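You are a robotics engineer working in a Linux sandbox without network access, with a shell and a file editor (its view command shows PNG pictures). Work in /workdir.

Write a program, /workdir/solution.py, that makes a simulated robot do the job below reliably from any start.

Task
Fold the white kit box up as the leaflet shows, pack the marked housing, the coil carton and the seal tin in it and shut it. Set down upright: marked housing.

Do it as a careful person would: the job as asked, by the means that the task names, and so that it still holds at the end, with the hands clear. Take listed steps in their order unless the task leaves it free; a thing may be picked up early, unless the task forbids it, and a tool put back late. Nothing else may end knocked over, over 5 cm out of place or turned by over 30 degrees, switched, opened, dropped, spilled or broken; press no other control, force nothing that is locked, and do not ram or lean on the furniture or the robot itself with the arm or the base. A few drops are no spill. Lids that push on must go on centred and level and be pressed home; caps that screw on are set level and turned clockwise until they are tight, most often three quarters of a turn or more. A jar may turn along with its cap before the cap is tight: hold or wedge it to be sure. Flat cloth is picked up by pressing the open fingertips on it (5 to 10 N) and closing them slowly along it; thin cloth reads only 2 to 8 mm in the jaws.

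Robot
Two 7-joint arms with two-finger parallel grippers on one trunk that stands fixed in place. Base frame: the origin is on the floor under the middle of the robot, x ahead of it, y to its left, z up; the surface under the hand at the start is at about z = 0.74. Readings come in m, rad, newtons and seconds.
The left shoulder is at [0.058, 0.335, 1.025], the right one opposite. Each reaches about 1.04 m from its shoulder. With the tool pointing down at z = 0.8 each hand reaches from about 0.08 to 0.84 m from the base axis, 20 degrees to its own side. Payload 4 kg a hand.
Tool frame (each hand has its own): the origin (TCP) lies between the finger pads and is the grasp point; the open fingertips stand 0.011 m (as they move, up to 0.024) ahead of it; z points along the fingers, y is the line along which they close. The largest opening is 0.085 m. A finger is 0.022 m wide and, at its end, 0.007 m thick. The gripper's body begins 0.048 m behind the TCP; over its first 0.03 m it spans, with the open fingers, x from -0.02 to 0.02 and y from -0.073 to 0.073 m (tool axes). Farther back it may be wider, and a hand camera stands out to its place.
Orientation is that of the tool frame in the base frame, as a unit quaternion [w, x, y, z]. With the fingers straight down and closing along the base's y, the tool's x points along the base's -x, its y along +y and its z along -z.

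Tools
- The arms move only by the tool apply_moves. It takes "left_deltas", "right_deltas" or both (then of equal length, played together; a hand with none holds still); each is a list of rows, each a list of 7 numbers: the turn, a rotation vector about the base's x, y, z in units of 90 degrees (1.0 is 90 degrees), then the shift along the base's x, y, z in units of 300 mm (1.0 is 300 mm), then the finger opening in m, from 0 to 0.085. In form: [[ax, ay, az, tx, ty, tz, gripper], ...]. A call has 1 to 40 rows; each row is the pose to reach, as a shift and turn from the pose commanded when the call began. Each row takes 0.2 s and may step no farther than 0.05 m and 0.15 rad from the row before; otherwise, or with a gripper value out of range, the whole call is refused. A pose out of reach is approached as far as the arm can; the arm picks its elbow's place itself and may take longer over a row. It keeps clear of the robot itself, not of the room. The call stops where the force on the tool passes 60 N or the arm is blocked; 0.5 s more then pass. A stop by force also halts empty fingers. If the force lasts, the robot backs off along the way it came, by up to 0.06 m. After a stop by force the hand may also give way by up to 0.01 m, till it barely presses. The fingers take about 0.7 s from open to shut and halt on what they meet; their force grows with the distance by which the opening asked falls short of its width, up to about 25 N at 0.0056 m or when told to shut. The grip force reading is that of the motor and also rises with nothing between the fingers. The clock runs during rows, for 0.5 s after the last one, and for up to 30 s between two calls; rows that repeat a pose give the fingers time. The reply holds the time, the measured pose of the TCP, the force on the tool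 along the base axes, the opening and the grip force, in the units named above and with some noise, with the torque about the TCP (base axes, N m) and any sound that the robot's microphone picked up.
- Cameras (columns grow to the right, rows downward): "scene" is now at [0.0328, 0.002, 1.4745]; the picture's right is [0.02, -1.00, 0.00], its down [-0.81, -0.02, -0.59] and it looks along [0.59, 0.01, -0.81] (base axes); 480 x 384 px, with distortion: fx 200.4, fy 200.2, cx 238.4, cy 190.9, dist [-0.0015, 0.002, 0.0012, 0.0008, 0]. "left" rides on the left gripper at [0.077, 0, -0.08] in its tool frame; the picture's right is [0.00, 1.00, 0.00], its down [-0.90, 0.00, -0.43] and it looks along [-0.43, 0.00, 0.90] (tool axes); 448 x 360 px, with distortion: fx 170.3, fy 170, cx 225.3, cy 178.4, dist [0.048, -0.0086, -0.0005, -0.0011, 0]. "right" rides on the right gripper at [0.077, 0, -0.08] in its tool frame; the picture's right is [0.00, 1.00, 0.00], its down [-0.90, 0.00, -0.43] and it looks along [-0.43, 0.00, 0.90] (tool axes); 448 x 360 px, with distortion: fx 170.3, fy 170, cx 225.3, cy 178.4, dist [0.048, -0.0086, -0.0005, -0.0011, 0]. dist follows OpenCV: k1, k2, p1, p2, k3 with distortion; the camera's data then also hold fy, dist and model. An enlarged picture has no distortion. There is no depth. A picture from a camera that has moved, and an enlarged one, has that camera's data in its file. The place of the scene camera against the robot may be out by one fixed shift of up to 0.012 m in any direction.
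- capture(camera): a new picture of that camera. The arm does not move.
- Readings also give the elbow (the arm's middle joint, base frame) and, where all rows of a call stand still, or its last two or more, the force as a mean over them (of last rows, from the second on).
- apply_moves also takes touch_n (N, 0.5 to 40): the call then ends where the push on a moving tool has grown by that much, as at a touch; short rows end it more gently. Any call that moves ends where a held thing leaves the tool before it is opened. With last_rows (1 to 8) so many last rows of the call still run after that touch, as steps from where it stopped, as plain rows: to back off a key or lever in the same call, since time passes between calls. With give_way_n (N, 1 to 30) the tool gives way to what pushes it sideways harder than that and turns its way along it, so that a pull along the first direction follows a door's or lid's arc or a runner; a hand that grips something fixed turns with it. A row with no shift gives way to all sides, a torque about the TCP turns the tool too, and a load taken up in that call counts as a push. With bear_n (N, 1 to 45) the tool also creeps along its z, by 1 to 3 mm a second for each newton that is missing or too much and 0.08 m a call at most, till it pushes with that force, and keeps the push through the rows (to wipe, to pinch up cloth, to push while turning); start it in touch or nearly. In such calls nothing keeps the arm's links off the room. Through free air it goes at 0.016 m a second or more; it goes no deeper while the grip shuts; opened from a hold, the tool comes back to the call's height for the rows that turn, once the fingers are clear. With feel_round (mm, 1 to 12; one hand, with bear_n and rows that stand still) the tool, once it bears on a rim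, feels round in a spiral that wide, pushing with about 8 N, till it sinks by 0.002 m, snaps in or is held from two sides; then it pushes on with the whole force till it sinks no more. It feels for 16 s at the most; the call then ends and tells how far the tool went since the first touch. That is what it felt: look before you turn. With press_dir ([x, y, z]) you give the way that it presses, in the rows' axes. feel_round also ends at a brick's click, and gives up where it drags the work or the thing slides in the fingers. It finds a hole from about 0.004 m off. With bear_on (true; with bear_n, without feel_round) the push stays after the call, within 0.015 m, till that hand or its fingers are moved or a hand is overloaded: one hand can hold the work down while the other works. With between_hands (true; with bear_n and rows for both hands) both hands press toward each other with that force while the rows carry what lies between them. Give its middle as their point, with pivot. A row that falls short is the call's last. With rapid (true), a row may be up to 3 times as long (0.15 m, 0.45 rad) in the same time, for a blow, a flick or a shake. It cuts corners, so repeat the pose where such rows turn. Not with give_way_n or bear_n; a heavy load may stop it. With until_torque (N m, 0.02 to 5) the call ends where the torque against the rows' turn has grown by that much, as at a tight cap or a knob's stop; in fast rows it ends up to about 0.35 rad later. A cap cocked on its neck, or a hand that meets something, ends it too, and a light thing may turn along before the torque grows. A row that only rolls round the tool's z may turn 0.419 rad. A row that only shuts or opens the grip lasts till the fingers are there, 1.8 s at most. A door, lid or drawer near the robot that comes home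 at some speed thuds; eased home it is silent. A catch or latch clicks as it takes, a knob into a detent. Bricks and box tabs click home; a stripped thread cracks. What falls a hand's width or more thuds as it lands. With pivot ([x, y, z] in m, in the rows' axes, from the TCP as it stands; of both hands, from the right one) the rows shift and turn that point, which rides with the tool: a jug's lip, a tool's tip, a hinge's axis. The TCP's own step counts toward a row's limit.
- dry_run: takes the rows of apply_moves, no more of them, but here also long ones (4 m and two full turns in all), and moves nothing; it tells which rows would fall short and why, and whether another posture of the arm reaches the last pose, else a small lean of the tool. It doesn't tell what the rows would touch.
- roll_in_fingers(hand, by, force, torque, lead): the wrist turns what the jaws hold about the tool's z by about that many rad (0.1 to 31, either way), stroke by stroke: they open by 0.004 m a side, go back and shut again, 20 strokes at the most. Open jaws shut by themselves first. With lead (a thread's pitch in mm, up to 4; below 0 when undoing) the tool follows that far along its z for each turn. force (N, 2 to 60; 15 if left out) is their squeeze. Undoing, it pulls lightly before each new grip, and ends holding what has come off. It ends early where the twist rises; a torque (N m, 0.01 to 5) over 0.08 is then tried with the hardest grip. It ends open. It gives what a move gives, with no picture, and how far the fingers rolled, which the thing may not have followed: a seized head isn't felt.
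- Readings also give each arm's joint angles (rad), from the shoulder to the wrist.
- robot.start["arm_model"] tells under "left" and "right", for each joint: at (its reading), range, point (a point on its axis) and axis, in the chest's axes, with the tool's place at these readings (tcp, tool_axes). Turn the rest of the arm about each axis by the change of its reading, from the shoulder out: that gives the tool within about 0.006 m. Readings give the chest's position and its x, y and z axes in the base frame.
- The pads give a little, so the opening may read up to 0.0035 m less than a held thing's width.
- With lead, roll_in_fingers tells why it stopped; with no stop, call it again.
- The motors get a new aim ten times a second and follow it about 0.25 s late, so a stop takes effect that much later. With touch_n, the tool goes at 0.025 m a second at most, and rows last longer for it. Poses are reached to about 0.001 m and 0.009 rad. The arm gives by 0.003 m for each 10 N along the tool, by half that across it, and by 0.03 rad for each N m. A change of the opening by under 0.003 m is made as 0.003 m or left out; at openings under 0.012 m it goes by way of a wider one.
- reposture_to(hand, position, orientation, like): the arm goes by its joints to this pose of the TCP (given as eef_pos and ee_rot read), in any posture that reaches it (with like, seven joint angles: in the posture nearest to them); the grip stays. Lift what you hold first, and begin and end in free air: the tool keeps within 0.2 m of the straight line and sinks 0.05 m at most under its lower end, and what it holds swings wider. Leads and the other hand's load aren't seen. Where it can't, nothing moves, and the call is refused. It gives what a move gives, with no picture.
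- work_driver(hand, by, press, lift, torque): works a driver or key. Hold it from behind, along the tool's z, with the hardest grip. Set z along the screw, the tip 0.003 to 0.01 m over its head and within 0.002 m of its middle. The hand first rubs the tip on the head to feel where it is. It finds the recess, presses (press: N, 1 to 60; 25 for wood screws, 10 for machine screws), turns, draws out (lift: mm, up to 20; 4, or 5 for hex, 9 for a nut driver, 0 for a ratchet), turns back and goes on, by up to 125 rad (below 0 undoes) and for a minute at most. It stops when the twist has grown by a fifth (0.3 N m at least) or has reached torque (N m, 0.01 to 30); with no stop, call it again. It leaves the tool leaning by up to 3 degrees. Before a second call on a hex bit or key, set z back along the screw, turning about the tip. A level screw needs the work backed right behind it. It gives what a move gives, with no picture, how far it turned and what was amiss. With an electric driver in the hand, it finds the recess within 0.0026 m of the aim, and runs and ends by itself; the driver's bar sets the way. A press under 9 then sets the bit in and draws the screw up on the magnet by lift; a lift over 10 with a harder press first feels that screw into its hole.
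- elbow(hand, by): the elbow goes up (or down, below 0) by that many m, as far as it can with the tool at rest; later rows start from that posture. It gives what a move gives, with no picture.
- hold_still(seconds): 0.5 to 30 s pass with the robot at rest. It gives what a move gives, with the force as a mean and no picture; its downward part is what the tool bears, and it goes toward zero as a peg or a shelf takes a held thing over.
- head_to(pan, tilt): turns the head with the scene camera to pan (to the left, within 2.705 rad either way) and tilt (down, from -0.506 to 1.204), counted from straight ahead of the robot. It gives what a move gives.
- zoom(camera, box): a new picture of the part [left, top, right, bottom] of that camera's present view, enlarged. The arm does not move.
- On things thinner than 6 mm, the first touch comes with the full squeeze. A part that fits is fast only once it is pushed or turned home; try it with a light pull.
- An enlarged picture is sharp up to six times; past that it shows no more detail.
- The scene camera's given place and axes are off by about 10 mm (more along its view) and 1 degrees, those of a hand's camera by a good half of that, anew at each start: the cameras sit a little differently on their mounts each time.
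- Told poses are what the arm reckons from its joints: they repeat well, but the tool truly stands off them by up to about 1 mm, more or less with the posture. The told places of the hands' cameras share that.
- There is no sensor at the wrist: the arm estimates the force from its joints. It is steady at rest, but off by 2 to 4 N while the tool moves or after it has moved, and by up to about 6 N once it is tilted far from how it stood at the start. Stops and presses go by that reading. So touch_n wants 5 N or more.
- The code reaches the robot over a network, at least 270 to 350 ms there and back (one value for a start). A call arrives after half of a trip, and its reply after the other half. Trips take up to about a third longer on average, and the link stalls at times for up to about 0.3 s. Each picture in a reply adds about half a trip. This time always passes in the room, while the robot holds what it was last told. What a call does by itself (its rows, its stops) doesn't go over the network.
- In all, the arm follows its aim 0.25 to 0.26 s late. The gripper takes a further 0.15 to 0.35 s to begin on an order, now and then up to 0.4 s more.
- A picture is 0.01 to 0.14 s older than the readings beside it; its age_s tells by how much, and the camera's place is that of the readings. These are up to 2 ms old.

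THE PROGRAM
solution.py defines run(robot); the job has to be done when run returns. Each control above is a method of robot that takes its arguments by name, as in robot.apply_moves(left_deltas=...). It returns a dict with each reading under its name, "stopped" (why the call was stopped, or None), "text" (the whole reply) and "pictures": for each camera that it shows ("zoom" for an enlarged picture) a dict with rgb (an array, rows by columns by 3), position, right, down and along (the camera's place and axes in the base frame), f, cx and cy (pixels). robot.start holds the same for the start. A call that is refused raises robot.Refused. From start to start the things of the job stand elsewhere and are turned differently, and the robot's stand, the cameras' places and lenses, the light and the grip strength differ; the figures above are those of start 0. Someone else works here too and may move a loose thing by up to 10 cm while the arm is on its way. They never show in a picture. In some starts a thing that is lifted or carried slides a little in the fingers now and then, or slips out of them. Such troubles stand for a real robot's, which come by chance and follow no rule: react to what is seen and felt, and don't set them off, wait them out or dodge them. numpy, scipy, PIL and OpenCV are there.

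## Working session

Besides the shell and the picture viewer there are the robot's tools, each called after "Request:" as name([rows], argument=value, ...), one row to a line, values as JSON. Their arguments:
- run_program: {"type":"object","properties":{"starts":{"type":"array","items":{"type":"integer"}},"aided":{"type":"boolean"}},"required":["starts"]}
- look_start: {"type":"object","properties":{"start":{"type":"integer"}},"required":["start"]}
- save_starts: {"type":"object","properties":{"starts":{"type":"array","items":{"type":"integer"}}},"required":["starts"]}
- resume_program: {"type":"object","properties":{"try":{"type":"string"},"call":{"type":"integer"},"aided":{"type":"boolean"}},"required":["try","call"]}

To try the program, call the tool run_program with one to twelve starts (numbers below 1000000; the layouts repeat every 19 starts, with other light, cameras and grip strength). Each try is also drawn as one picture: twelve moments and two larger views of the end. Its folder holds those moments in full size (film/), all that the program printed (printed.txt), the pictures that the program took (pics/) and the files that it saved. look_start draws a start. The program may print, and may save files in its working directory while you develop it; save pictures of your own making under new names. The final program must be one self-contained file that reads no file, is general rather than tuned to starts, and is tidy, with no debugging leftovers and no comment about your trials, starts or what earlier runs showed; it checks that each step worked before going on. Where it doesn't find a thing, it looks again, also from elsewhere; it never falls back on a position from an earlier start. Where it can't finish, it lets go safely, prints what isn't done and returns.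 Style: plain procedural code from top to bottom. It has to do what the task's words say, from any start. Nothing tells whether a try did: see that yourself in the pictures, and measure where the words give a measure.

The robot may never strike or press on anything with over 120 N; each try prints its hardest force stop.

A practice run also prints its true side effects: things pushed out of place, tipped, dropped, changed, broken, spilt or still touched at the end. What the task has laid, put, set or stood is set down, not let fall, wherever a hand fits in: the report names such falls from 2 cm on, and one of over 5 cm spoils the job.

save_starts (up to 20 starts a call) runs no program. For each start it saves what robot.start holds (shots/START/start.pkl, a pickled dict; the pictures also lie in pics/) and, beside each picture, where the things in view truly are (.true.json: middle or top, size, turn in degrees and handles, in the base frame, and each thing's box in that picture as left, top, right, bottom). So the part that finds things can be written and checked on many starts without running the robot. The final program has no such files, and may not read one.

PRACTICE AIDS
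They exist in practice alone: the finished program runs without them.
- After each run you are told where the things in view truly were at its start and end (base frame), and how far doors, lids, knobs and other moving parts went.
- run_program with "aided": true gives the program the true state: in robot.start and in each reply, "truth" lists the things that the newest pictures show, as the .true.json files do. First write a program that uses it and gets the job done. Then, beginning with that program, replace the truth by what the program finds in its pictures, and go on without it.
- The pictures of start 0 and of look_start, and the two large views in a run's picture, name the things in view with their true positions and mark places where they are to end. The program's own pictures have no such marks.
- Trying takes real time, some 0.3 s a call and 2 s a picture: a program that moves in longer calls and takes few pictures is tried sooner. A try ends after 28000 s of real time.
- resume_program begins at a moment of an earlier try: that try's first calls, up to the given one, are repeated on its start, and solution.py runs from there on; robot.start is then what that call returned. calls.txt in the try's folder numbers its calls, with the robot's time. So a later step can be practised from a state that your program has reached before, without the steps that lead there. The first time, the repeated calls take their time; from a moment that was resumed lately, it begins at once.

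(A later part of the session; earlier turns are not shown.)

View /workdir/runs/073_start201/film.png

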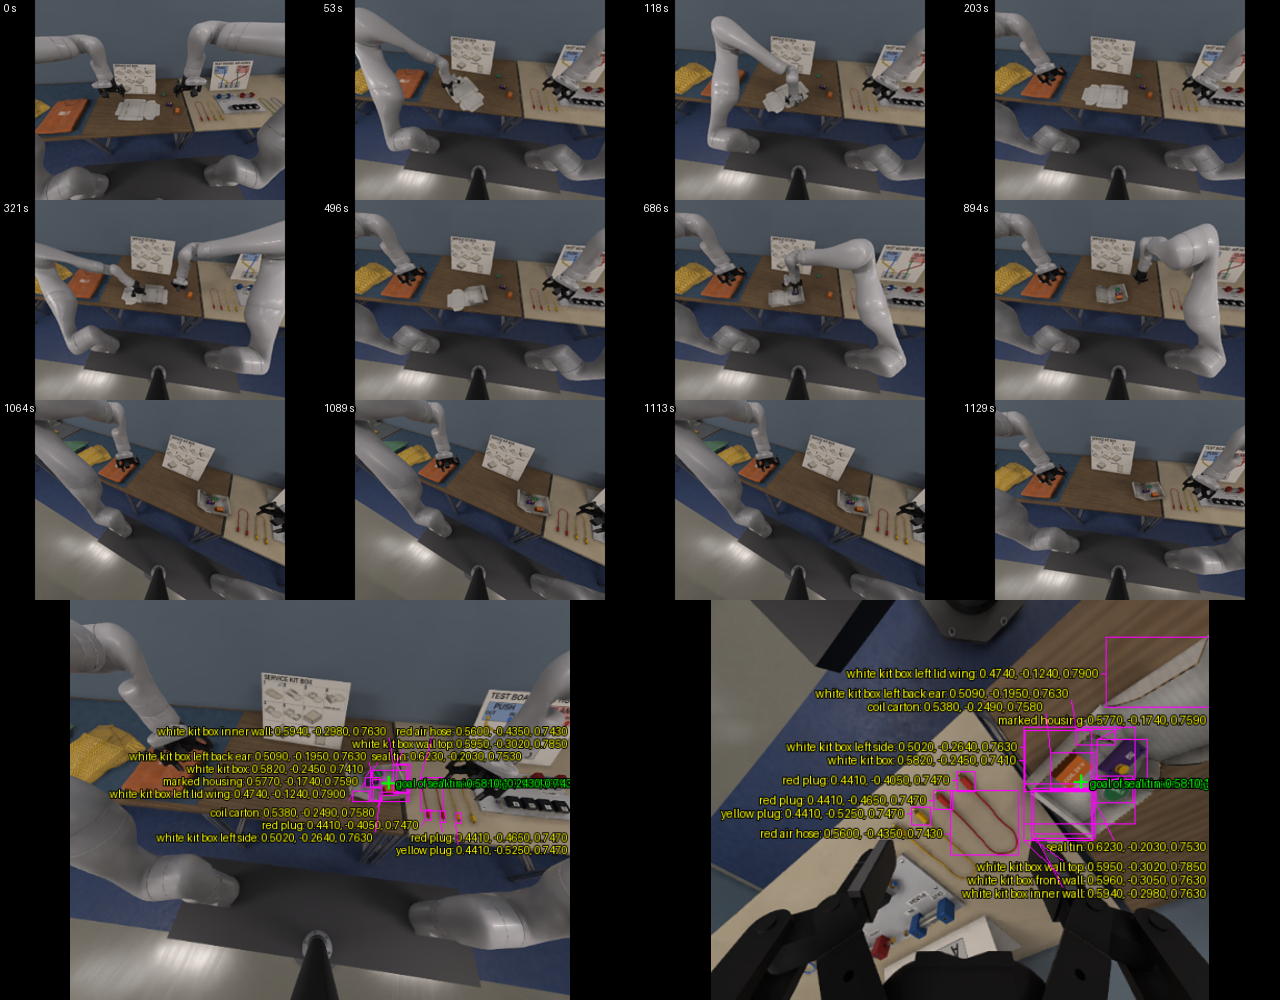

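```bash
cd /workdir && cp solution.py dev/clean_073.py && ls runs/073_start201/pics | grep zoom.png | cut -c1-3 | tr '\n' ' '; echo; grep -v "apply_moves$" runs/073_start201/calls.txt | awk '{printf "%s:%s:%s ",$1,$2,substr($4,1,1)}' | cut -c1-2500; cat > dev/zs.py <<'E'
import glob,cv2,numpy as np,os,sys
run,lo,hi=sys.argv[1],int(sys.argv[2]),int(sys.argv[3]); cols=int(sys.argv[4]) if len(sys.argv)>4 else 4
fs=[f for f in sorted(glob.glob(f'runs/{run}/pics/*_zoom.png')) if lo<=int(os.path.basename(f)[:3])<=hi]
w=1280//cols
ims=[]
for f in fs:
    im=cv2.resize(cv2.imread(f),(w,w*4//5),interpolation=cv2.INTER_AREA); cv2.putText(im,os.path.basename(f)[:3],(4,18),0,0.6,(0,255,255),2); ims.append(im)
while len(ims)%cols: ims.append(np.zeros_like(ims[0]))
cv2.imwrite('/tmp/zs.png',np.vstack([np.hstack(ims[i:i+cols]) for i in range(0,len(ims),cols)])); print(len(fs))
E
```

```text
005 008 010 013 014 022 029 036 043 050 057 064 071 073 076 078 082 084 086 089 091 092 094 095 099 106 114 120 128 135 142 147 154 161 168 175 178 209 213 214 218 222 239 240 241 242 243 247 250 274 278 284 291 297 304 308 314 321 324 326 328 335 341 343 344 345 347 349 351 359 365 366 367 369 377 383 384 387 391 403 408 409 413 417 425 426 430 434 451 453 454 457 461 468 469 473 477 493 496 498 502 508 511 513 515 519 525 530 532 536 542 
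2:3.7:h 3:4.0:c 5:5.8:z 7:10.4:z 9:15.2:z 11:19.8:z 12:22.4:z 17:40.7:z 22:57.1:z 27:72.7:z 32:90.0:z 37:106.1:z 42:122.3:z 47:141.3:z 52:160.3:z 54:164.3:z 56:166.9:z 58:172.6:z 61:182.3:z 63:184.2:z 65:187.8:z 67:191.4:z 69:196.6:z 70:203.0:z 71:203.5:z 72:204.1:z 76:212.4:z 82:225.8:z 85:240.4:h 88:245.6:z 94:258.2:z 97:273.2:h 100:278.2:z 103:288.5:h 106:294.1:z 109:304.7:h 112:309.5:z 117:320.8:z 120:331.5:h 123:336.9:z 126:348.1:h 129:352.7:z 135:364.7:z 139:375.1:h 141:378.3:z 144:384.6:z 172:444.2:z 176:450.6:z 177:451.4:z 181:459.5:z 184:467.9:z 200:496.3:z 201:497.0:z 202:497.7:z 203:498.2:z 204:498.7:z 208:506.1:z 211:514.1:z 233:556.6:z 237:565.1:z 243:577.1:z 246:589.6:h 249:594.6:z 255:606.2:z 258:618.0:h 261:622.2:z 265:628.6:z 271:640.6:z 274:649.5:h 277:653.5:z 280:661.2:z 282:665.2:z 284:670.0:z 291:684.2:z 296:693.1:z 298:698.4:z 299:699.1:z 300:699.6:z 302:704.0:z 304:708.8:z 306:712.5:z 313:728.1:z 319:742.5:z 320:743.2:z 321:743.8:z 323:748.6:z 330:762.0:z 336:774.9:z 337:775.5:z 340:786.1:z 344:792.0:z 349:807.3:h 354:824.3:h 355:824.6:z 360:838.4:z 361:841.4:z 364:851.5:z 368:857.6:z 376:883.0:z 377:886.1:z 380:896.5:z 384:902.3:z 395:933.7:h 400:947.4:z 402:949.5:z 403:952.2:z 406:962.0:z 410:967.9:z 417:991.0:z 418:993.8:z 421:1003.3:z 425:1009.7:z 436:1040.5:h 441:1052.4:z 443:1054.5:z 445:1058.4:z 447:1063.8:h 448:1064.2:c 449:1064.7:z 450:1066.4:h 451:1066.8:c 453:1072.0:h 454:1072.4:c 455:1072.9:z 456:1074.7:h 457:1075.0:c 458:1077.7:z 460:1079.8:z 462:1083.4:z 464:1088.2:h 465:1088.5:c 466:1089.0:z 467:1090.8:h 468:1091.1:c 470:1095.9:h 471:1096.3:c 472:1096.8:z 473:1098.6:h 474:1099.0:c 477:1104.0:z 479:1107.7:z 481:1112.8:h 482:1113.2:c 483:1113.8:z 484:1115.5:h 485:1115.8:c 487:1121.0:h 488:1121.3:c 489:1121.8:z 490:1123.7:h 491:1124.0:c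 
```

```bash
cd /workdir && python3 dev/zs.py 073_start201 161 324 5; sed -n 135,236p runs/073_start201/calls.txt | awk '{printf "%s:%s:%s ",$1,$2,substr($4,1,1)}'
```

```text
26
135:364.7:z 136:366.8:a 137:368.2:a 138:372.2:a 139:375.1:h 140:377.9:a 141:378.3:z 142:380.4:a 143:384.3:a 144:384.6:z 145:386.8:a 146:388.6:a 147:390.3:a 148:392.5:a 149:394.9:a 150:396.4:a 151:398.5:a 152:400.1:a 153:401.8:a 154:403.2:a 155:409.7:a 156:411.5:a 157:414.0:a 158:416.1:a 159:418.5:a 160:420.8:a 161:421.8:a 162:423.4:a 163:424.9:a 164:426.3:a 165:428.4:a 166:429.9:a 167:433.1:a 168:435.0:a 169:437.6:a 170:439.9:a 171:443.8:a 172:444.2:z 173:445.9:a 174:447.2:a 175:450.2:a 176:450.6:z 177:451.4:z 178:456.2:a 179:457.9:a 180:459.1:a 181:459.5:z 182:463.5:a 183:467.5:a 184:467.9:z 185:470.0:a 186:471.8:a 187:473.6:a 188:475.7:a 189:477.3:a 190:479.8:a 191:481.9:a 192:483.6:a 193:485.0:a 194:486.7:a 195:487.8:a 196:489.0:a 197:490.3:a 198:491.4:a 199:495.9:a 200:496.3:z 201:497.0:z 202:497.7:z 203:498.2:z 204:498.7:z 205:502.8:a 206:504.4:a 207:505.7:a 208:506.1:z 209:509.9:a 210:513.8:a 211:514.1:z 212:516.3:a 213:518.2:a 214:519.8:a 215:521.4:a 216:523.6:a 217:525.7:a 218:527.5:a 219:529.2:a 220:531.5:a 221:533.4:a 222:536.0:a 223:538.3:a 224:539.4:a 225:541.0:a 226:542.5:a 227:544.0:a 228:545.4:a 229:547.8:a 230:549.8:a 231:552.8:a 232:556.2:a 233:556.6:z 234:561.5:a 235:563.1:a 236:564.8:a 
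```

View /tmp/zs.png

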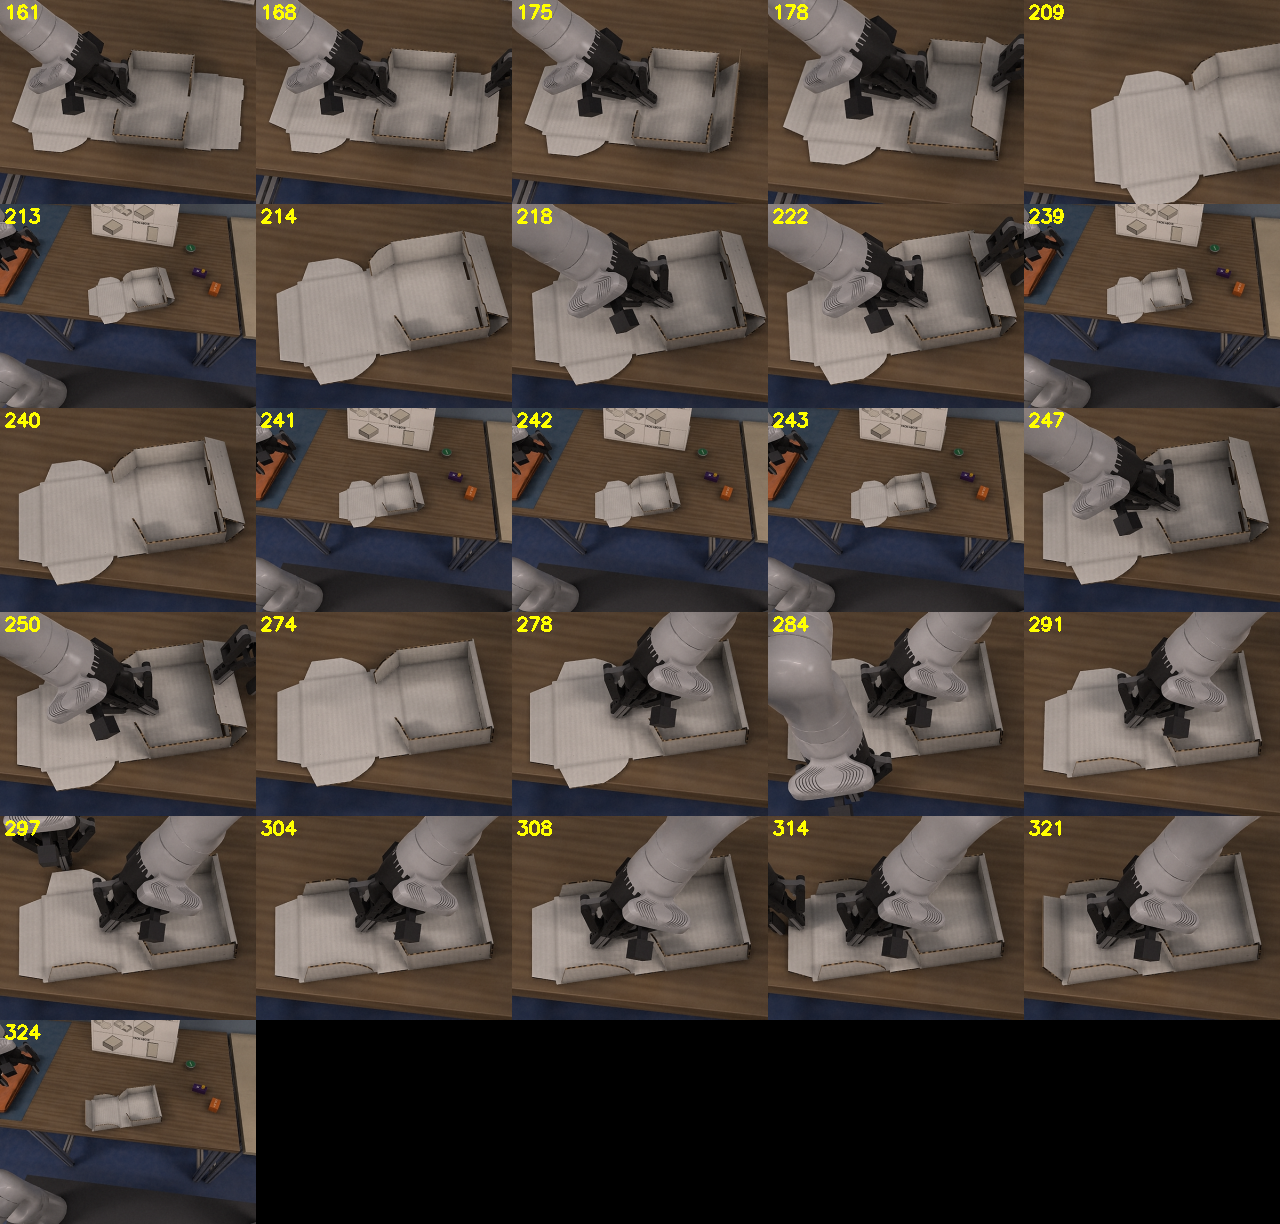

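```bash
cd /workdir && python3 dev/zs.py 073_start201 383 470 5; cat dev/mk.py; ls dev
```

```text
20
#!/usr/bin/env python3
"""mk.py                 clean solution.py
mk.py JOB [run:start 'step'] ['until step']   whole job with logging, from a checkpoint on
mk.py 'code' [run:start checkpoint]"""
import sys, glob, pickle, re
src = ''.join(open(f).read() for f in sorted(glob.glob('/workdir/dev/p[0-9]*.py')))
clean = re.sub(r'(?m)^ *(state\(|log\(|item_log\(|D\[|if skip\().*\n', '', src)
clean = re.sub(r'(?m); (state|log|item_log)\(.*$', '', clean)
open('/workdir/dev/core.py', 'w').write(clean)
if len(sys.argv) == 1:
    open('/workdir/solution.py', 'w').write(clean); sys.exit()
src += open('/workdir/dev/dbg.py').read()
open('/workdir/dev/full.py', 'w').write(src)
res = ''
if len(sys.argv) > 2 and sys.argv[2]:
    d = glob.glob('/workdir/runs/%03d_start%s' % (int(sys.argv[2].split(':')[0]), (sys.argv[2] + ':*').split(':')[1]))[0]
    t, blob = pickle.load(open(d + '/saves.pkl', 'rb'))[sys.argv[3]]
    calls = [l.split()[0] for l in open(d + '/calls.txt') if l.split()[0].isdigit() and abs(float(l.split()[1]) - t) < 0.11]
    res = 'S.update(pickle.loads(%r)); D["from"] = %r' % (blob, sys.argv[3])
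    print(d, t, 'call', calls)
code = {'JOB': '_run(Spy(robot))', 'DROPS': 'with_drops(robot, 0.7)'}.get(sys.argv[1], 'begin(Spy(robot))\n' + sys.argv[1])
src += '''
_begin = begin
def begin(robot):
    _begin(robot); D['until'] = %r; %s
def run(robot):
    try:
%s
    except Exception as e: log('ERR', traceback.format_exc()[-600:])
    log('end t%%.0f cpu %%.0f' %% (S['reply']['t'], time.process_time()))
''' % (sys.argv[4] if len(sys.argv) > 4 else None, res, '\n'.join('        ' + l for l in code.split('\n')))
open('/workdir/solution.py', 'w').write(src)
clean_061.py
clean_071.py
clean_073.py
core.py
dbg.py
dropx.sh
e1.py
e2.py
e3.py
e4.py
e5.py
e6.py
full.py
k1.py
last.sh
layout.py
lib.py
lidcode.txt
lidx.sh
lint.py
mk.py
mkr.py
old_p2.txt
old_p5.txt
old_p5b.txt
old_p6.txt
p1_motion.py
p2_vision.py
p3_layout.py
p4_fold.py
p5_pack.py
p6_lid.py
p9_run.py
rect.py
steps.py
steps2.py
steps2_lidok.py
sum.sh
t1.py
t2.py
top.py
vw.py
w1.py
w10.py
w11.py
w12.py
w13.py
w14.py
w15.py
w16.py
w17.py
w18.py
w19.py
w2.py
w20.py
w21.py
w22.py
w23.py
w24.py
w3.py
w4.py
w5.py
w6.py
w7.py
w8.py
w9.py
zs.py
```

View /tmp/zs.png

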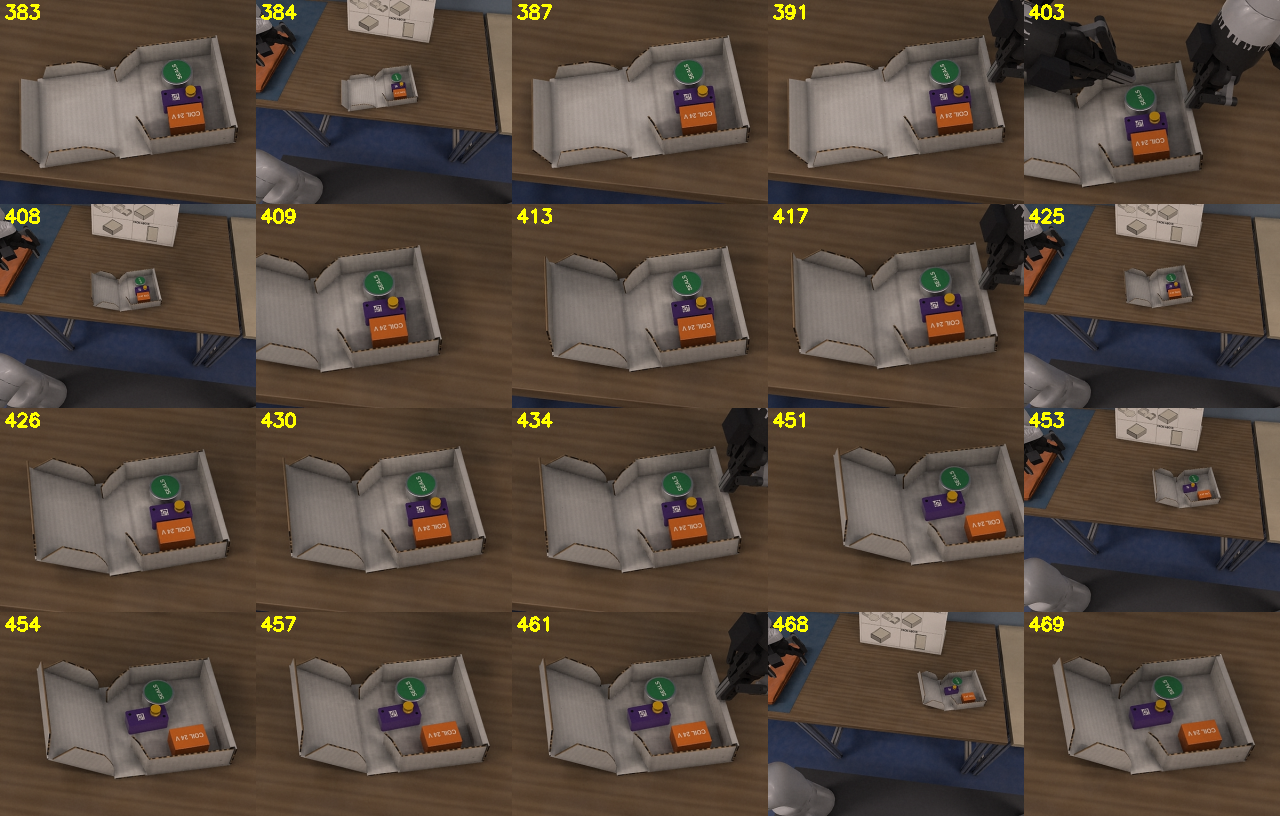

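```bash
cd /workdir && cat dev/dbg.py | head -120; grep -n "state(\|log(" dev/p4_fold.py | cut -c1-200; python3 dev/mk.py JOB '' 'raise the wings'
```

```text
# ======================================================== practice wrapper
import pickle, time, traceback
np.set_printoptions(precision=1, suppress=True, linewidth=200)
LOG = []; D = {'n': 0, 'truth': {}, 'saves': {}}
def log(*a):
    LOG.append(' '.join(str(x) for x in a)); open('log.txt', 'w').write('\n'.join(LOG) + '\n')
NAMES = {'left side': ('side', -1), 'right side': ('side', 1), 'left front ear': ('ear', -1, -1), 'right front ear': ('ear', 1, -1), 'left back ear': ('ear', -1, 1), 'right back ear': ('ear', 1, 1), 'front wall': 'front wall', 'wall top': 'wall top', 'inner wall': 'inner wall', 'back wall': 'back wall', 'lid': 'lid', 'lid flap': 'flap', 'left lid wing': ('wing', -1), 'right lid wing': ('wing', 1)}
SHORT = dict(zip(NAMES.values(), 'Ls Rs LFe RFe LBe RBe F T I B Lid Fl Lw Rw'.split()))
PIV = {'left side': (-81.5, 0), 'right side': (81.5, 0), 'front wall': (0, -61.5), 'back wall': (0, 61.5)}
def true_state(r=None):
    T = {t['name']: t for t in (r or S['reply']).get('truth', [])}
    folds = {NAMES[n[14:]]: t['now'] for n, t in T.items() if n[14:] in NAMES}
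    if 'white kit box' not in T: return None, folds, T
    b = T['white kit box']; A = [(0, 0)]; B = [b['centre'][:2]]
    for n, p in PIV.items():
        if 'white kit box ' + n in T: A.append(p); B.append(T['white kit box ' + n]['pivot'][:2])
    A = np.array(A, float); B = 1000 * np.array(B); yaw = b['yaw']
    if len(A) > 2:
        a = (A - A.mean(0)) @ [1, 1j]; c = (B - B.mean(0)) @ [1, 1j]
        yaw += wrap(np.degrees(np.angle((c * a.conj()).sum())) - yaw) * 0.5
    xy = B.mean(0) - about_z(yaw).apply([*A.mean(0), 0])[:2]
    return vec(*xy, yaw), folds, T
def ftxt(f): return ' '.join('%s=%.0f' % (SHORT[k], f[k]) for k in SHORT if k in f and abs(f[k]) > 0.6)
def state(tag=''):
    p, f, T = true_state(); r = S['reply']
    if S.get('place') is None: return
    h = ' '.join('%s %s F%s g%.0f' % (k[0].upper(), ','.join('%.0f' % v for v in to_box(tips(k))), ','.join('%.0f' % v for v in about_z(-S['place'][2]).apply(r[k + '_wrist_force'])), measured(k)[2]) for k in HANDS)
    log('  %s t%.0f' % (tag, r['t']), ftxt(f), '' if p is None else 'off %.1f,%.1f,%.1f' % (*to_box([*p[:2], 0])[:2], wrap(p[2] - S['place'][2])), '|', h)
class Spy:
    def __init__(s, robot): s.r = robot; s.start = robot.start; s.Refused = robot.Refused; D['calls'] = 0
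    def __getattr__(s, k):
        def call(**kw):
            r = getattr(s.r, k)(**kw); D['calls'] += 1
            if k == 'zoom' and 'truth' in r: S['reply']['truth'] = r['truth']
            if r.get('stopped') and 'as was asked' not in r['stopped']: log('   STOP', r['stopped'][:70])
            for key in r:
                if 'out of reach' in key or key == 'heard': log('   KEY', key, str(r[key])[:150])
            return r
        return call
_take = take
def take(name, frame, *a):
    v = _take(name, frame, *a); D['n'] += 1
    keep = {k: v[k] for k in ('name', 'rgb', 'at', 'f', 'axes', 'centre')}
    rep = {k: x for k, x in S['reply'].items() if k not in ('pictures', 'text')}
    if D.get('keep'): pickle.dump({'view': keep, 'reply': rep, 'S': {k: x for k, x in S.items() if k not in ('robot', 'reply', 'head', 'held')}}, open('v%03d.pkl' % D['n'], 'wb'))
    return v
def checkpoint(tag):
    D['saves'][tag] = (S['reply']['t'], pickle.dumps({k: ({**x, 'rgb': np.zeros(x['rgb'].shape[:2] + (0,))} if k == 'head' else x) for k, x in S.items() if k not in ('robot', 'reply')}))
    pickle.dump(D['saves'], open('saves.pkl', 'wb'))

_agreement = agreement
def agreement(*a):
    D['q'] = _agreement(*a); return D['q']
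_look = look
def look(*a):
    b = S['place']
    try: _look(*a)
    finally:
        p, f, T = true_state()
        log('  look v%d moved %.1f q%.2f s%.2f' % (D['n'], np.linalg.norm(S['place'][:2] - b[:2]), *D['q']), '' if p is None else 'err %.1f,%.1f,%.1f' % (*to_box([*p[:2], 0])[:2], wrap(p[2] - S['place'][2])), *['%s=%.0f(%s)' % (SHORT[n], fold(n), '%.0f' % f[n] if n in f else '?') for n in (a[0] if a else (lid_guesses() or [()])[0])])
def steps(*fs):
    for f in fs:
        checkpoint(f.__name__); log(f.__name__); f()
def item_views():
    v = table_view()
    for n in ITEMS:
        at = spot(v, n); log(n, at)
        for z, yaw in ((110, -10), (60, -90)):
            move(right=base_pose((*at, S['table'] + z), down(yaw), 85), roughly=True); take('right', (56, 0, 392, 270))
        head_view([(*at, 750)])
    park()
def item_log(tag, name, place=0):
    t = true_state()[2].get(name); txt = ''
    if t is not None:
        c = 1000 * vec(*t['centre']); p, q, g = measured('right')
        if place is None: txt = 'NONE res %.1f' % np.abs(D.get('fit', vec(9))).mean()
        elif place: txt = 'err %s tilt %.0f res %.1f' % (vec(*(place[0] - c), (heading(place[1].apply([1, 0, 0])) - t['yaw'] + 90) % 180 - 90), np.degrees(np.arccos(min(1, place[1].apply([0, 0, 1])[2]))), np.abs(D['fit']).mean())
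        else: txt = 'in tool %s' % q.inv().apply(c - p)
        txt += ' box %s yaw %.0f' % (to_box(c), t['yaw'] - S['place'][2]) + ''.join(' %s=%s' % (k, t[k]) for k in t if 'tilt' in k)
    log('  %s %s t%.0f' % (tag, name[-6:], S['reply']['t']), txt, 'g%.1f F%.0f fz%.0f tipz %.1f' % (measured('right')[2], S['reply']['right_grasp_force'], bearing('right'), tips('right')[2] - S['table']))
def skip(what):
    if D.get('from') and what != D['from']: return True
    D['from'] = None
    if what == D.get('until'): raise Exception('until')
    checkpoint(what); log(what.upper()); D['keep'] = what[:4] in ('pack', 'shut')
_run = run
def drop(name, x, y, yaw=None):
    pick_up(name, table_view())
    y0 = S['held']['yaw']
    turn = about_z((min(SPOTS[name][2], key=lambda goal: abs(goal - y0)) if yaw is None else yaw) - y0) * S['right'][1]
    w = S['held']['width']
    move(step=25, right=holding(to_base((x, y, 0)), turn, CARRY))
    move(right=[(*S['right'][:2], w + 16)] * 7); S['held'] = None
    move(right=raised('right', 110)); park(); table_view(); item_log('dropped at %d %d' % (x, y), name)
def job_from(what, until=None):
    keep = dict(S); r = S['robot']
    global begin
    begin = lambda robot: None
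    D['from'] = what; D['until'] = until; _run(r)
def truth_views(name):
    table_view(); t = true_state()[2].get(name)
    if t is None: log('unseen', name); return
    at = 1000 * vec(*t['centre'])[:2]
    for k in (0, 60, 120, 175):
        hover(at, azimuth(at) - 12 - k, 85); hand_view()
    log(name, 'views to', D['n'], t); park()
def with_drops(robot, share=1.0):
    rng = np.random.default_rng(int(1e4 * robot.start['left_eef_pos'][0]) + int(1e4 * abs(robot.start['right_eef_pos'][1])) + int(100 * robot.start['pictures']['scene']['f']))
    done = set()
    def pack_dropping(name):
        if name not in done:
            done.add(name)
            if rng.random() < share:
                x = SPOTS[name][0] + rng.uniform(-35, 35); y = -58 + rng.uniform(-25, 35)
                drop(name, x, y, min(SPOTS[name][2], key=abs) - rng.uniform(-5, 30))
        pack(name)
    for i, st in enumerate(STEPS):
        if st[1] is pack: STEPS[i] = (st[0], pack_dropping, st[2])
    _run(Spy(robot))
25:    state('press f0 %.0f k %.1f' % (free, stiffness))
43:        move(step=4, left=[arc(0)] * 2, right=shifted('right', 6.6 * vec(*cs(outward), 0))); state('push')
44:        move(step=6, left=[arc(angle) for angle in np.linspace(5, 43, 8)]); state('arc')
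63:    move(step=12, left=[finger(width, 3, leans[0])] + [arc(angle) for angle in np.linspace(15, most, 12)]); state('over')
107:    move(step=15, **{hand: [at(angle) for angle in np.linspace(0, 155, 11)]}); state('ear over')
142:        move(step=4, right=[arc(0)] * 2, left=shifted('left', (0, -5.5, 0))); state('front push')
144:             + [finger(*at) for at in ((68, 33, 14), (60, 37, 16), (50, 40, 18), (44, 40, 20))]); state('front curl')
152:                                              for angle in (12, 20, 28, 36, 44, 52, 60, 70, 80, 90)]); state('front up')
177:    move(step=8, right=[inner(0, out, z, 60) for out, z in ((60, 50), (40, 56), (20, 60), (5, 61), (-10, 61))]); state('roll')
182:    move(step=10, right=inner(-45, -10, 61, 42)); state('narrow')
183:    move(step=5, right=outer(4.5, 36, 38, 42)); state('upright')
185:        move(step=5, right=[outer(out, z, lean, S['right'][2])] + [outer(out, z, lean, gap)] * 2); state('down %d' % z)
187:    move(right=[pinch(9)] * 4); state('pinch')
188:    move(right=[pinch(z) for z in (4, 4, 4, -2, -2, -2, -8, -8, -8)]); state('drag')
192:        move(step=4, left=[on_top(z)] * 2); state('top %d' % z)
196:    move(step=15, right=pinch(75, 30)); state('open')
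```

Request:
run_program(starts=[201], aided=true)

```text
start 201: the program ran to its end; ended at 1039 s after 446 calls; force stops 0; side effects: none; picture: runs/074_start201/film.png
truly, at the start (base frame, m): white kit box middle [0.595, 0.2, 0.741], turned 174.0 degrees; marked housing middle [0.618, -0.145, 0.756], turned 75.0 degrees; white kit box inside top [0.595, 0.198, 0.743], turned 174.0 degrees; coil carton middle [0.535, -0.207, 0.755], turned 162.0 degrees; seal tin middle [0.758, -0.102, 0.75], turned 20.0 degrees; white kit box right side middle [0.493, 0.21, 0.741], turned to 0.0 degrees (shut 90.0, open 0.0); white kit box right front ear middle [0.502, 0.295, 0.741], turned to -0.0 degrees (shut 90.0, open 0.0); white kit box right back ear middle [0.484, 0.128, 0.741], turned to 0.0 degrees (shut 90.0, open 0.0); white kit box front wall middle [0.604, 0.282, 0.741], turned to -0.0 degrees (shut 90.0, open 0.0); white kit box wall top middle [0.607, 0.307, 0.741], turned to -0.0 degrees (shut 90.0, open 0.0); white kit box inner wall middle [0.609, 0.332, 0.741], turned to 0.0 degrees (shut 90.0, open 0.0); white kit box back wall middle [0.587, 0.117, 0.741], turned to -0.0 degrees (shut 90.0, open 0.0); white kit box right lid wing middle [0.486, 0.046, 0.741], turned to 0.0 degrees (shut 90.0, open 0.0); white kit box left side middle [0.698, 0.189, 0.741], turned to 0.0 degrees (shut 90.0, open 0.0); white kit box left front ear middle [0.707, 0.274, 0.741], turned to -0.0 degrees (shut 90.0, open 0.0); white kit box lid middle [0.579, 0.039, 0.741], turned to -0.0 degrees (shut 90.0, open 0.0)
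truly, at the end (base frame, m): white kit box middle [0.415, -0.214, 0.741], turned -13.0 degrees; marked housing middle [0.442, -0.157, 0.759], turned 80.0 degrees; white kit box inside top [0.416, -0.213, 0.743], turned -13.0 degrees; coil carton middle [0.399, -0.165, 0.758], turned 93.0 degrees; seal tin middle [0.472, -0.211, 0.753], turned 15.0 degrees; white kit box wall top middle [0.403, -0.271, 0.784], turned to 92.1 degrees (shut 90.0, open 0.0); red plug middle [0.441, -0.405, 0.747], turned -90.0 degrees; white kit box front wall middle [0.402, -0.275, 0.763], turned to 89.3 degrees (shut 90.0, open 0.0); white kit box right front ear middle [0.456, -0.283, 0.763], turned to 89.5 degrees (shut 90.0, open 0.0); white kit box inner wall middle [0.404, -0.268, 0.763], turned to 87.0 degrees (shut 90.0, open 0.0); red plug middle [0.441, -0.465, 0.747], turned -90.0 degrees; white kit box left front ear middle [0.349, -0.259, 0.763], turned to 89.5 degrees (shut 90.0, open 0.0); yellow plug middle [0.441, -0.525, 0.747], turned -90.0 degrees; white kit box right side middle [0.495, -0.232, 0.763], turned to 89.5 degrees (shut 90.0, open 0.0); white kit box left side middle [0.336, -0.196, 0.763], turned to 89.5 degrees (shut 90.0, open 0.0); red air hose middle [0.56, -0.435, 0.743]
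truly, parts that move: white kit box right side turns from 90 (shut) to 0 (open) degrees: 0 at the start, 0 to 137.3 on the way, 89.5 at the end; white kit box right front ear turns from 90 (shut) to 0 (open) degrees: -0 at the start, -6.2 to 156 on the way, 89.5 at the end; white kit box right back ear turns from 90 (shut) to 0 (open) degrees: 0 at the start, -6.1 to 153.3 on the way, 76.2 at the end; white kit box front wall turns from 90 (shut) to 0 (open) degrees: -0 at the start, -0 to 93.2 on the way, 89.3 at the end; white kit box wall top turns from 90 (shut) to 0 (open) degrees: -0 at the start, -0 to 95.9 on the way, 92.1 at the end; white kit box inner wall turns from 90 (shut) to 0 (open) degrees: 0 at the start, 0 to 109 on the way, 87 at the end; white kit box back wall turns from 90 (shut) to 0 (open) degrees: -0 at the start, -1.1 to 3.3 on the way, 0.4 at the end; white kit box right lid wing turns from 90 (shut) to 0 (open) degrees: 0 at the start, 0 to 162.5 on the way, 95.5 at the end
Could not roll the front wall over: the tabs do not click home.
Could not pack the marked housing: the marked housing is not in the fingers.
Could not shut the lid: the lid does not come up.
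Could not shut the lid: the box does not look as it should.
Could not shut the lid: the box does not look as it should.
Could not shut the lid: the box does not look as it should.
Could not shut the lid: the box does not look as it should.
Could not shut the lid: the box does not look as it should.
Could not shut the lid: the box does not look as it should.
Could not shut the lid: the box does not look as it should.
Not done: shut the lid.
```

```bash
cd /workdir && awk '/^TURN THE BACK/{f=1} /^RAISE THE FLAP/{f=0} f' runs/074_start201/log.txt | cut -c1-190 | sed 's/Ls=[0-9]* Rs=[0-9]* //' | head -90
```

```text
TURN THE BACK EARS IN
  ear over t284 LFe=-1 RFe=-1 RBe=153 off -1.6,0.6,0.1 | L 54,33,10 F-2,-0,-1 g0 R -1,-41,5 F-1,-2,26 g0
  look v30 moved 0.1 q0.98 s0.76 err -1.5,0.6,0.1 RBe=87(88)
  ear over t300 LFe=-1 RFe=-1 LBe=153 RBe=88 off -1.5,0.6,0.1 | L -56,33,10 F-0,1,-1 g0 R -1,-41,5 F-1,-1,25 g0
  look v31 moved 0.4 q0.97 s0.76 err -1.1,0.8,0.1 LBe=89(88)
TURN THE FRONT EARS IN
  look v32 moved 3.0 q0.97 s0.73 err -1.3,0.7,0.3
  press f0 -2 k 2.6 t318 RFe=-1 LBe=88 RBe=88 off -1.3,0.7,0.3 | L 2,45,5 F-8,3,27 g0 R 2,-228,101 F-0,-1,-1 g0
  ear over t326 RFe=156 LBe=88 RBe=88 off -1.1,0.7,-0.2 | L 2,45,5 F-7,3,27 g0 R 56,-32,11 F-1,-4,0 g0
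  look v33 moved 0.4 q0.97 s0.73 err -1.2,0.9,-0.1 RFe=92(90)
  ear over t342 LFe=152 RFe=90 LBe=88 RBe=88 off -1.0,0.5,-0.1 | L 2,45,5 F-6,2,27 g0 R -55,-32,11 F-1,-3,-1 g0
  look v34 moved 0.2 q0.97 s0.74 err -0.6,0.6,-0.1 LFe=89(87)
RAISE THE FRONT WALL
  front push t358 LFe=87 RFe=90 LBe=88 RBe=88 off -0.6,0.6,-0.1 | L 2,45,5 F-6,10,28 g0 R 1,-120,8 F-2,-14,3 g63
  front curl t362 LFe=87 RFe=90 LBe=88 RBe=88 F=7 T=46 I=37 off -0.6,0.6,-0.1 | L 3,45,5 F-6,10,28 g0 R 1,-80,51 F-0,-5,0 g61
  look v35 moved 1.0 q0.98 s0.64 err -1.6,0.6,-0.3 F=-2(1) T=8(20) I=32(16)
  front up t371 LFe=87 RFe=90 LBe=88 RBe=88 F=82 T=26 I=18 B=1 off -1.4,0.6,-0.3 | L 2,45,5 F-4,0,26 g0 R 1,-38,70 F-0,-3,1 g60
  look v36 moved 0.6 q0.98 s0.72 err -1.9,0.3,-0.1 F=43(44) T=13(20) I=26(17)
ROLL THE FRONT WALL OVER
  roll t383 LFe=92 RFe=94 LBe=88 RBe=88 F=90 T=26 I=19 B=1 off -1.9,0.3,-0.1 | L 1,44,5 F-4,-0,25 g0 R 0,-76,43 F1,-5,-0 g60
  look v37 moved 0.5 q0.94 s0.62 err -1.9,-0.2,-0.3 F=90(90) T=11(26) I=40(19)
  narrow t387 LFe=92 RFe=92 LBe=88 RBe=88 F=89 T=27 I=20 B=1 off -1.9,-0.2,-0.3 | L 2,43,5 F-4,-0,25 g0 R -45,-69,49 F1,-2,1 g42
  upright t389 LFe=100 RFe=98 LBe=88 RBe=88 F=92 T=28 I=26 B=1 off -1.9,-0.2,-0.3 | L 2,43,5 F-4,-0,25 g0 R -45,-50,51 F-1,-4,2 g45
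   STOP stopped in row 4 (right hand): the held thing left the tool; the comma
  down 33 t393 LFe=97 RFe=98 LBe=88 RBe=88 F=92 T=34 I=28 off -1.9,0.2,-0.3 | L 2,44,5 F-3,3,26 g0 R -44,-45,46 F1,-2,7 g45
  down 29 t395 LFe=100 RFe=100 LBe=88 RBe=88 F=92 T=39 I=28 off -1.9,0.2,-0.3 | L 2,44,5 F-3,3,26 g0 R -43,-48,37 F-2,-4,8 g39
  down 24 t397 LFe=106 RFe=107 LBe=88 RBe=88 F=93 T=42 I=30 off -1.9,0.2,-0.3 | L 2,44,5 F-2,3,25 g0 R -43,-48,29 F-1,-2,8 g39
  down 17 t399 LFe=102 RFe=102 LBe=88 RBe=88 F=90 T=43 I=39 off -1.9,0.2,-0.3 | L 2,44,5 F-2,3,25 g0 R -44,-50,24 F-2,-1,11 g41
  down 12 t401 LFe=97 RFe=97 LBe=88 RBe=88 F=86 T=42 I=49 off -1.9,0.2,-0.3 | L 2,44,5 F-2,3,25 g0 R -44,-52,20 F-0,-1,8 g42
  down 9 t402 LFe=93 RFe=93 LBe=88 RBe=88 F=83 T=44 I=55 off -1.7,-0.2,-0.2 | L 2,44,5 F-1,3,26 g0 R -44,-55,16 F-0,1,6 g42
  pinch t409 LFe=91 RFe=91 LBe=88 RBe=88 F=82 T=44 I=57 off -1.7,-0.2,-0.2 | L 2,44,5 F-1,3,25 g0 R -44,-56,16 F-0,0,6 g42
   STOP stopped in row 6 (right hand): the held thing left the tool; the comma
   STOP stopped in row 3 (right hand): the held thing left the tool; the comma
   STOP stopped in row 2 (right hand): the held thing left the tool; the comma
  drag t416 LFe=89 RFe=89 LBe=88 RBe=88 F=85 T=60 I=54 off -1.1,-0.5,-0.4 | L 2,45,5 F-3,2,28 g0 R -43,-55,4 F-2,1,15 g59
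  top 44 t421 LFe=89 RFe=89 LBe=88 RBe=88 F=86 T=75 I=56 off -1.1,-0.5,-0.4 | L 53,-57,49 F-4,2,10 g0 R -43,-58,2 F-1,-1,9 g70
  top 38 t423 LFe=89 RFe=89 LBe=88 RBe=87 F=87 T=83 I=59 off -2.0,-12.2,0.3 | L 52,-57,37 F-0,-0,-0 g0 R -43,-58,3 F-3,-5,19 g53
  top 32 t426 LFe=90 RFe=90 LBe=88 RBe=87 F=89 T=95 I=64 off -1.6,-12.7,-0.4 | L 51,-57,30 F-1,-0,-1 g0 R -43,-58,3 F-3,-5,18 g48
  top 26 t427 LFe=90 RFe=90 LBe=88 RBe=87 F=88 T=95 I=64 off -1.6,-12.7,-0.4 | L 52,-56,26 F1,2,0 g0 R -43,-58,3 F-3,-6,19 g48
  top 20 t428 LFe=90 RFe=90 LBe=88 RBe=87 F=88 T=95 I=64 off -1.1,-13.3,-0.6 | L 53,-56,21 F-1,4,4 g0 R -43,-59,2 F-3,-6,19 g48
   STOP stopped in row 5 (right hand): the held thing left the tool; the comma
  open t438 LFe=89 RFe=89 LBe=88 RBe=78 F=86 T=86 I=52 Rw=1 off -0.7,-20.3,-12.3 | L 52,-57,20 F1,1,-0 g0 R -45,-58,75 F1,-1,1 g30
  look v38 moved 25.3 q0.87 s1.00 err -2.4,-0.7,-0.7 F=56(54) T=32(56) I=72(36)
SNAG roll the front wall over the tabs do not click home
  look v40 moved 0.7 q0.92 s1.00 err -1.4,0.6,0.1
  look v44 moved 0.5 q0.92 s0.72 err -1.9,0.4,0.1
  press f0 -2 k 2.0 t461 LFe=87 RFe=88 LBe=88 RBe=78 F=54 T=56 I=36 off -1.9,0.4,0.1 | L -1,42,5 F-8,3,28 g0 R -18,-509,250 F0,-3,1 g85
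  roll t469 LFe=87 RFe=88 LBe=88 RBe=78 F=60 T=58 I=36 off -1.5,0.2,-0.0 | L -0,42,5 F-7,2,27 g0 R -1,-75,42 F1,-0,-2 g60
  look v45 moved 0.9 q0.75 s0.60 err -2.4,0.0,-0.2 F=75(60) T=24(58) I=61(36)
  narrow t473 LFe=87 RFe=88 LBe=88 RBe=78 F=57 T=60 I=37 off -2.2,0.0,-0.6 | L -1,42,5 F-7,2,27 g0 R -46,-68,48 F-0,-1,-2 g42
  upright t475 LFe=88 RFe=88 LBe=88 RBe=78 F=82 T=55 I=36 off -2.2,0.0,-0.6 | L -1,42,5 F-7,2,27 g0 R -46,-50,49 F1,-4,-1 g42
  down 33 t477 LFe=90 RFe=90 LBe=88 RBe=78 F=84 T=56 I=42 off -2.2,0.0,-0.6 | L -1,42,5 F-6,2,27 g0 R -46,-48,41 F-2,-3,-0 g40
   STOP stopped in row 4 (right hand): the held thing left the tool; the comma
  down 29 t482 LFe=89 RFe=89 LBe=88 RBe=78 F=85 T=69 I=48 off -2.0,-0.1,-0.6 | L -0,42,5 F-8,5,32 g0 R -45,-48,34 F-2,1,-0 g36
  down 24 t484 LFe=89 RFe=89 LBe=88 RBe=78 F=87 T=81 I=57 off -1.7,-0.5,-0.6 | L -0,42,5 F-7,4,32 g0 R -44,-49,24 F-1,1,-1 g31
  down 17 t486 LFe=89 RFe=89 LBe=88 RBe=78 F=88 T=90 I=63 off -1.5,-0.5,-0.7 | L -0,42,5 F-8,4,32 g0 R -45,-52,17 F-0,2,-2 g24
  down 12 t488 LFe=90 RFe=90 LBe=88 RBe=78 F=88 T=87 I=75 off -1.3,-0.8,-0.2 | L -0,41,6 F-7,3,32 g0 R -44,-54,13 F-1,5,-1 g20
  down 9 t490 LFe=90 RFe=90 LBe=88 RBe=78 F=88 T=79 I=89 off -1.0,-1.0,-0.1 | L 0,41,6 F-7,3,32 g0 R -44,-56,14 F-2,3,6 g17
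  pinch t492 LFe=90 RFe=90 LBe=88 RBe=78 F=89 T=78 I=90 off -1.0,-1.0,-0.1 | L 0,41,6 F-7,3,32 g0 R -44,-56,14 F-1,3,6 g16
  drag t494 LFe=90 RFe=90 LBe=88 RBe=78 F=89 T=76 I=94 off -1.0,-1.0,-0.1 | L 0,41,6 F-6,3,31 g0 R -43,-56,8 F-5,-4,25 g17
  top 44 t500 LFe=90 RFe=90 LBe=88 RBe=78 F=90 T=74 I=107 Rw=1 off -0.8,-1.0,-0.1 | L 53,-57,49 F-2,3,9 g0 R -43,-59,4 F-3,-8,20 g9
  top 38 t501 LFe=90 RFe=90 LBe=88 RBe=78 F=90 T=75 I=105 Rw=1 off -0.6,-0.9,-0.6 | L 53,-57,48 F-3,5,20 g0 R -43,-59,3 F-3,-8,20 g9
  top 32 t503 LFe=90 RFe=90 LBe=88 RBe=78 F=90 T=79 I=101 Rw=1 off -0.4,-0.9,-0.7 | L 52,-57,48 F-6,6,29 g0 R -42,-59,3 F-3,-8,20 g9
   KEY heard click, click
  top 26 t504 LFe=90 RFe=90 LBe=88 RBe=78 F=90 T=89 I=91 Rw=1 off -0.2,-1.1,-0.8 | L 53,-57,46 F-9,8,38 g0 R -42,-59,3 F-3,-8,18 g9
  open t509 LFe=90 RFe=90 LBe=88 RBe=78 F=90 T=96 I=85 B=-1 Rw=1 off -0.6,-2.3,-0.0 | L 53,-60,46 F-8,5,37 g0 R -44,-58,75 F-1,-1,-2 g30
  look v46 moved 2.3 q0.91 s1.00 err -1.2,0.1,-0.1 F=90(89) T=94(95) I=96(85)
RAISE THE WINGS
  look v47 moved 2.8 q0.94 s0.71 err -1.2,-0.1,-0.2
  press f0 -0 k 1.1 t523 LBe=88 RBe=78 T=94 I=85 Rw=1 off -1.2,-0.1,-0.2 | L -2,299,109 F2,-1,-2 g0 R 1,126,5 F-8,-13,31 g0
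  push t531 LBe=88 RBe=78 T=94 I=85 Rw=1 off -0.8,0.7,-0.1 | L -122,159,1 F-22,1,13 g0 R 1,126,5 F0,-10,28 g0
  arc t533 LBe=88 RBe=78 T=94 I=85 Lw=33 Rw=1 off 1.1,1.3,-1.0 | L -113,161,20 F-19,3,5 g0 R 5,127,5 F3,-8,26 g0
  look v48 moved 3.0 q0.92 s0.43 err -1.1,-0.8,-0.2
  over t540 LBe=88 RBe=78 T=94 I=85 Lw=161 Rw=1 off -0.5,0.4,-1.1 | L -65,182,10 F-1,-2,3 g0 R 4,127,5 F0,-7,27 g0
  look v49 moved 1.1 q0.94 s0.70 err -1.6,0.2,-0.1 Lw=97(96)
  push t559 LBe=88 RBe=78 T=94 I=85 Lw=96 Rw=1 off -1.4,0.4,0.9 | L 120,183,1 F16,2,1 g0 R -1,127,5 F-7,-8,28 g0
  arc t561 LBe=88 RBe=78 T=94 I=85 Lw=96 Rw=48 off -1.5,0.9,1.0 | L 108,183,25 F10,1,5 g0 R -2,127,5 F-7,-8,28 g0
  look v50 moved 1.5 q0.93 s0.65 err -1.5,-0.6,0.1
  over t568 LBe=88 RBe=78 T=94 I=85 Lw=96 Rw=160 off -1.5,-0.6,0.1 | L 67,181,12 F2,-0,2 g0 R 0,126,5 F-0,-5,26 g0
  look v51 moved 0.4 q0.93 s0.70 err -1.3,-0.3,0.0 Rw=97(96)
```

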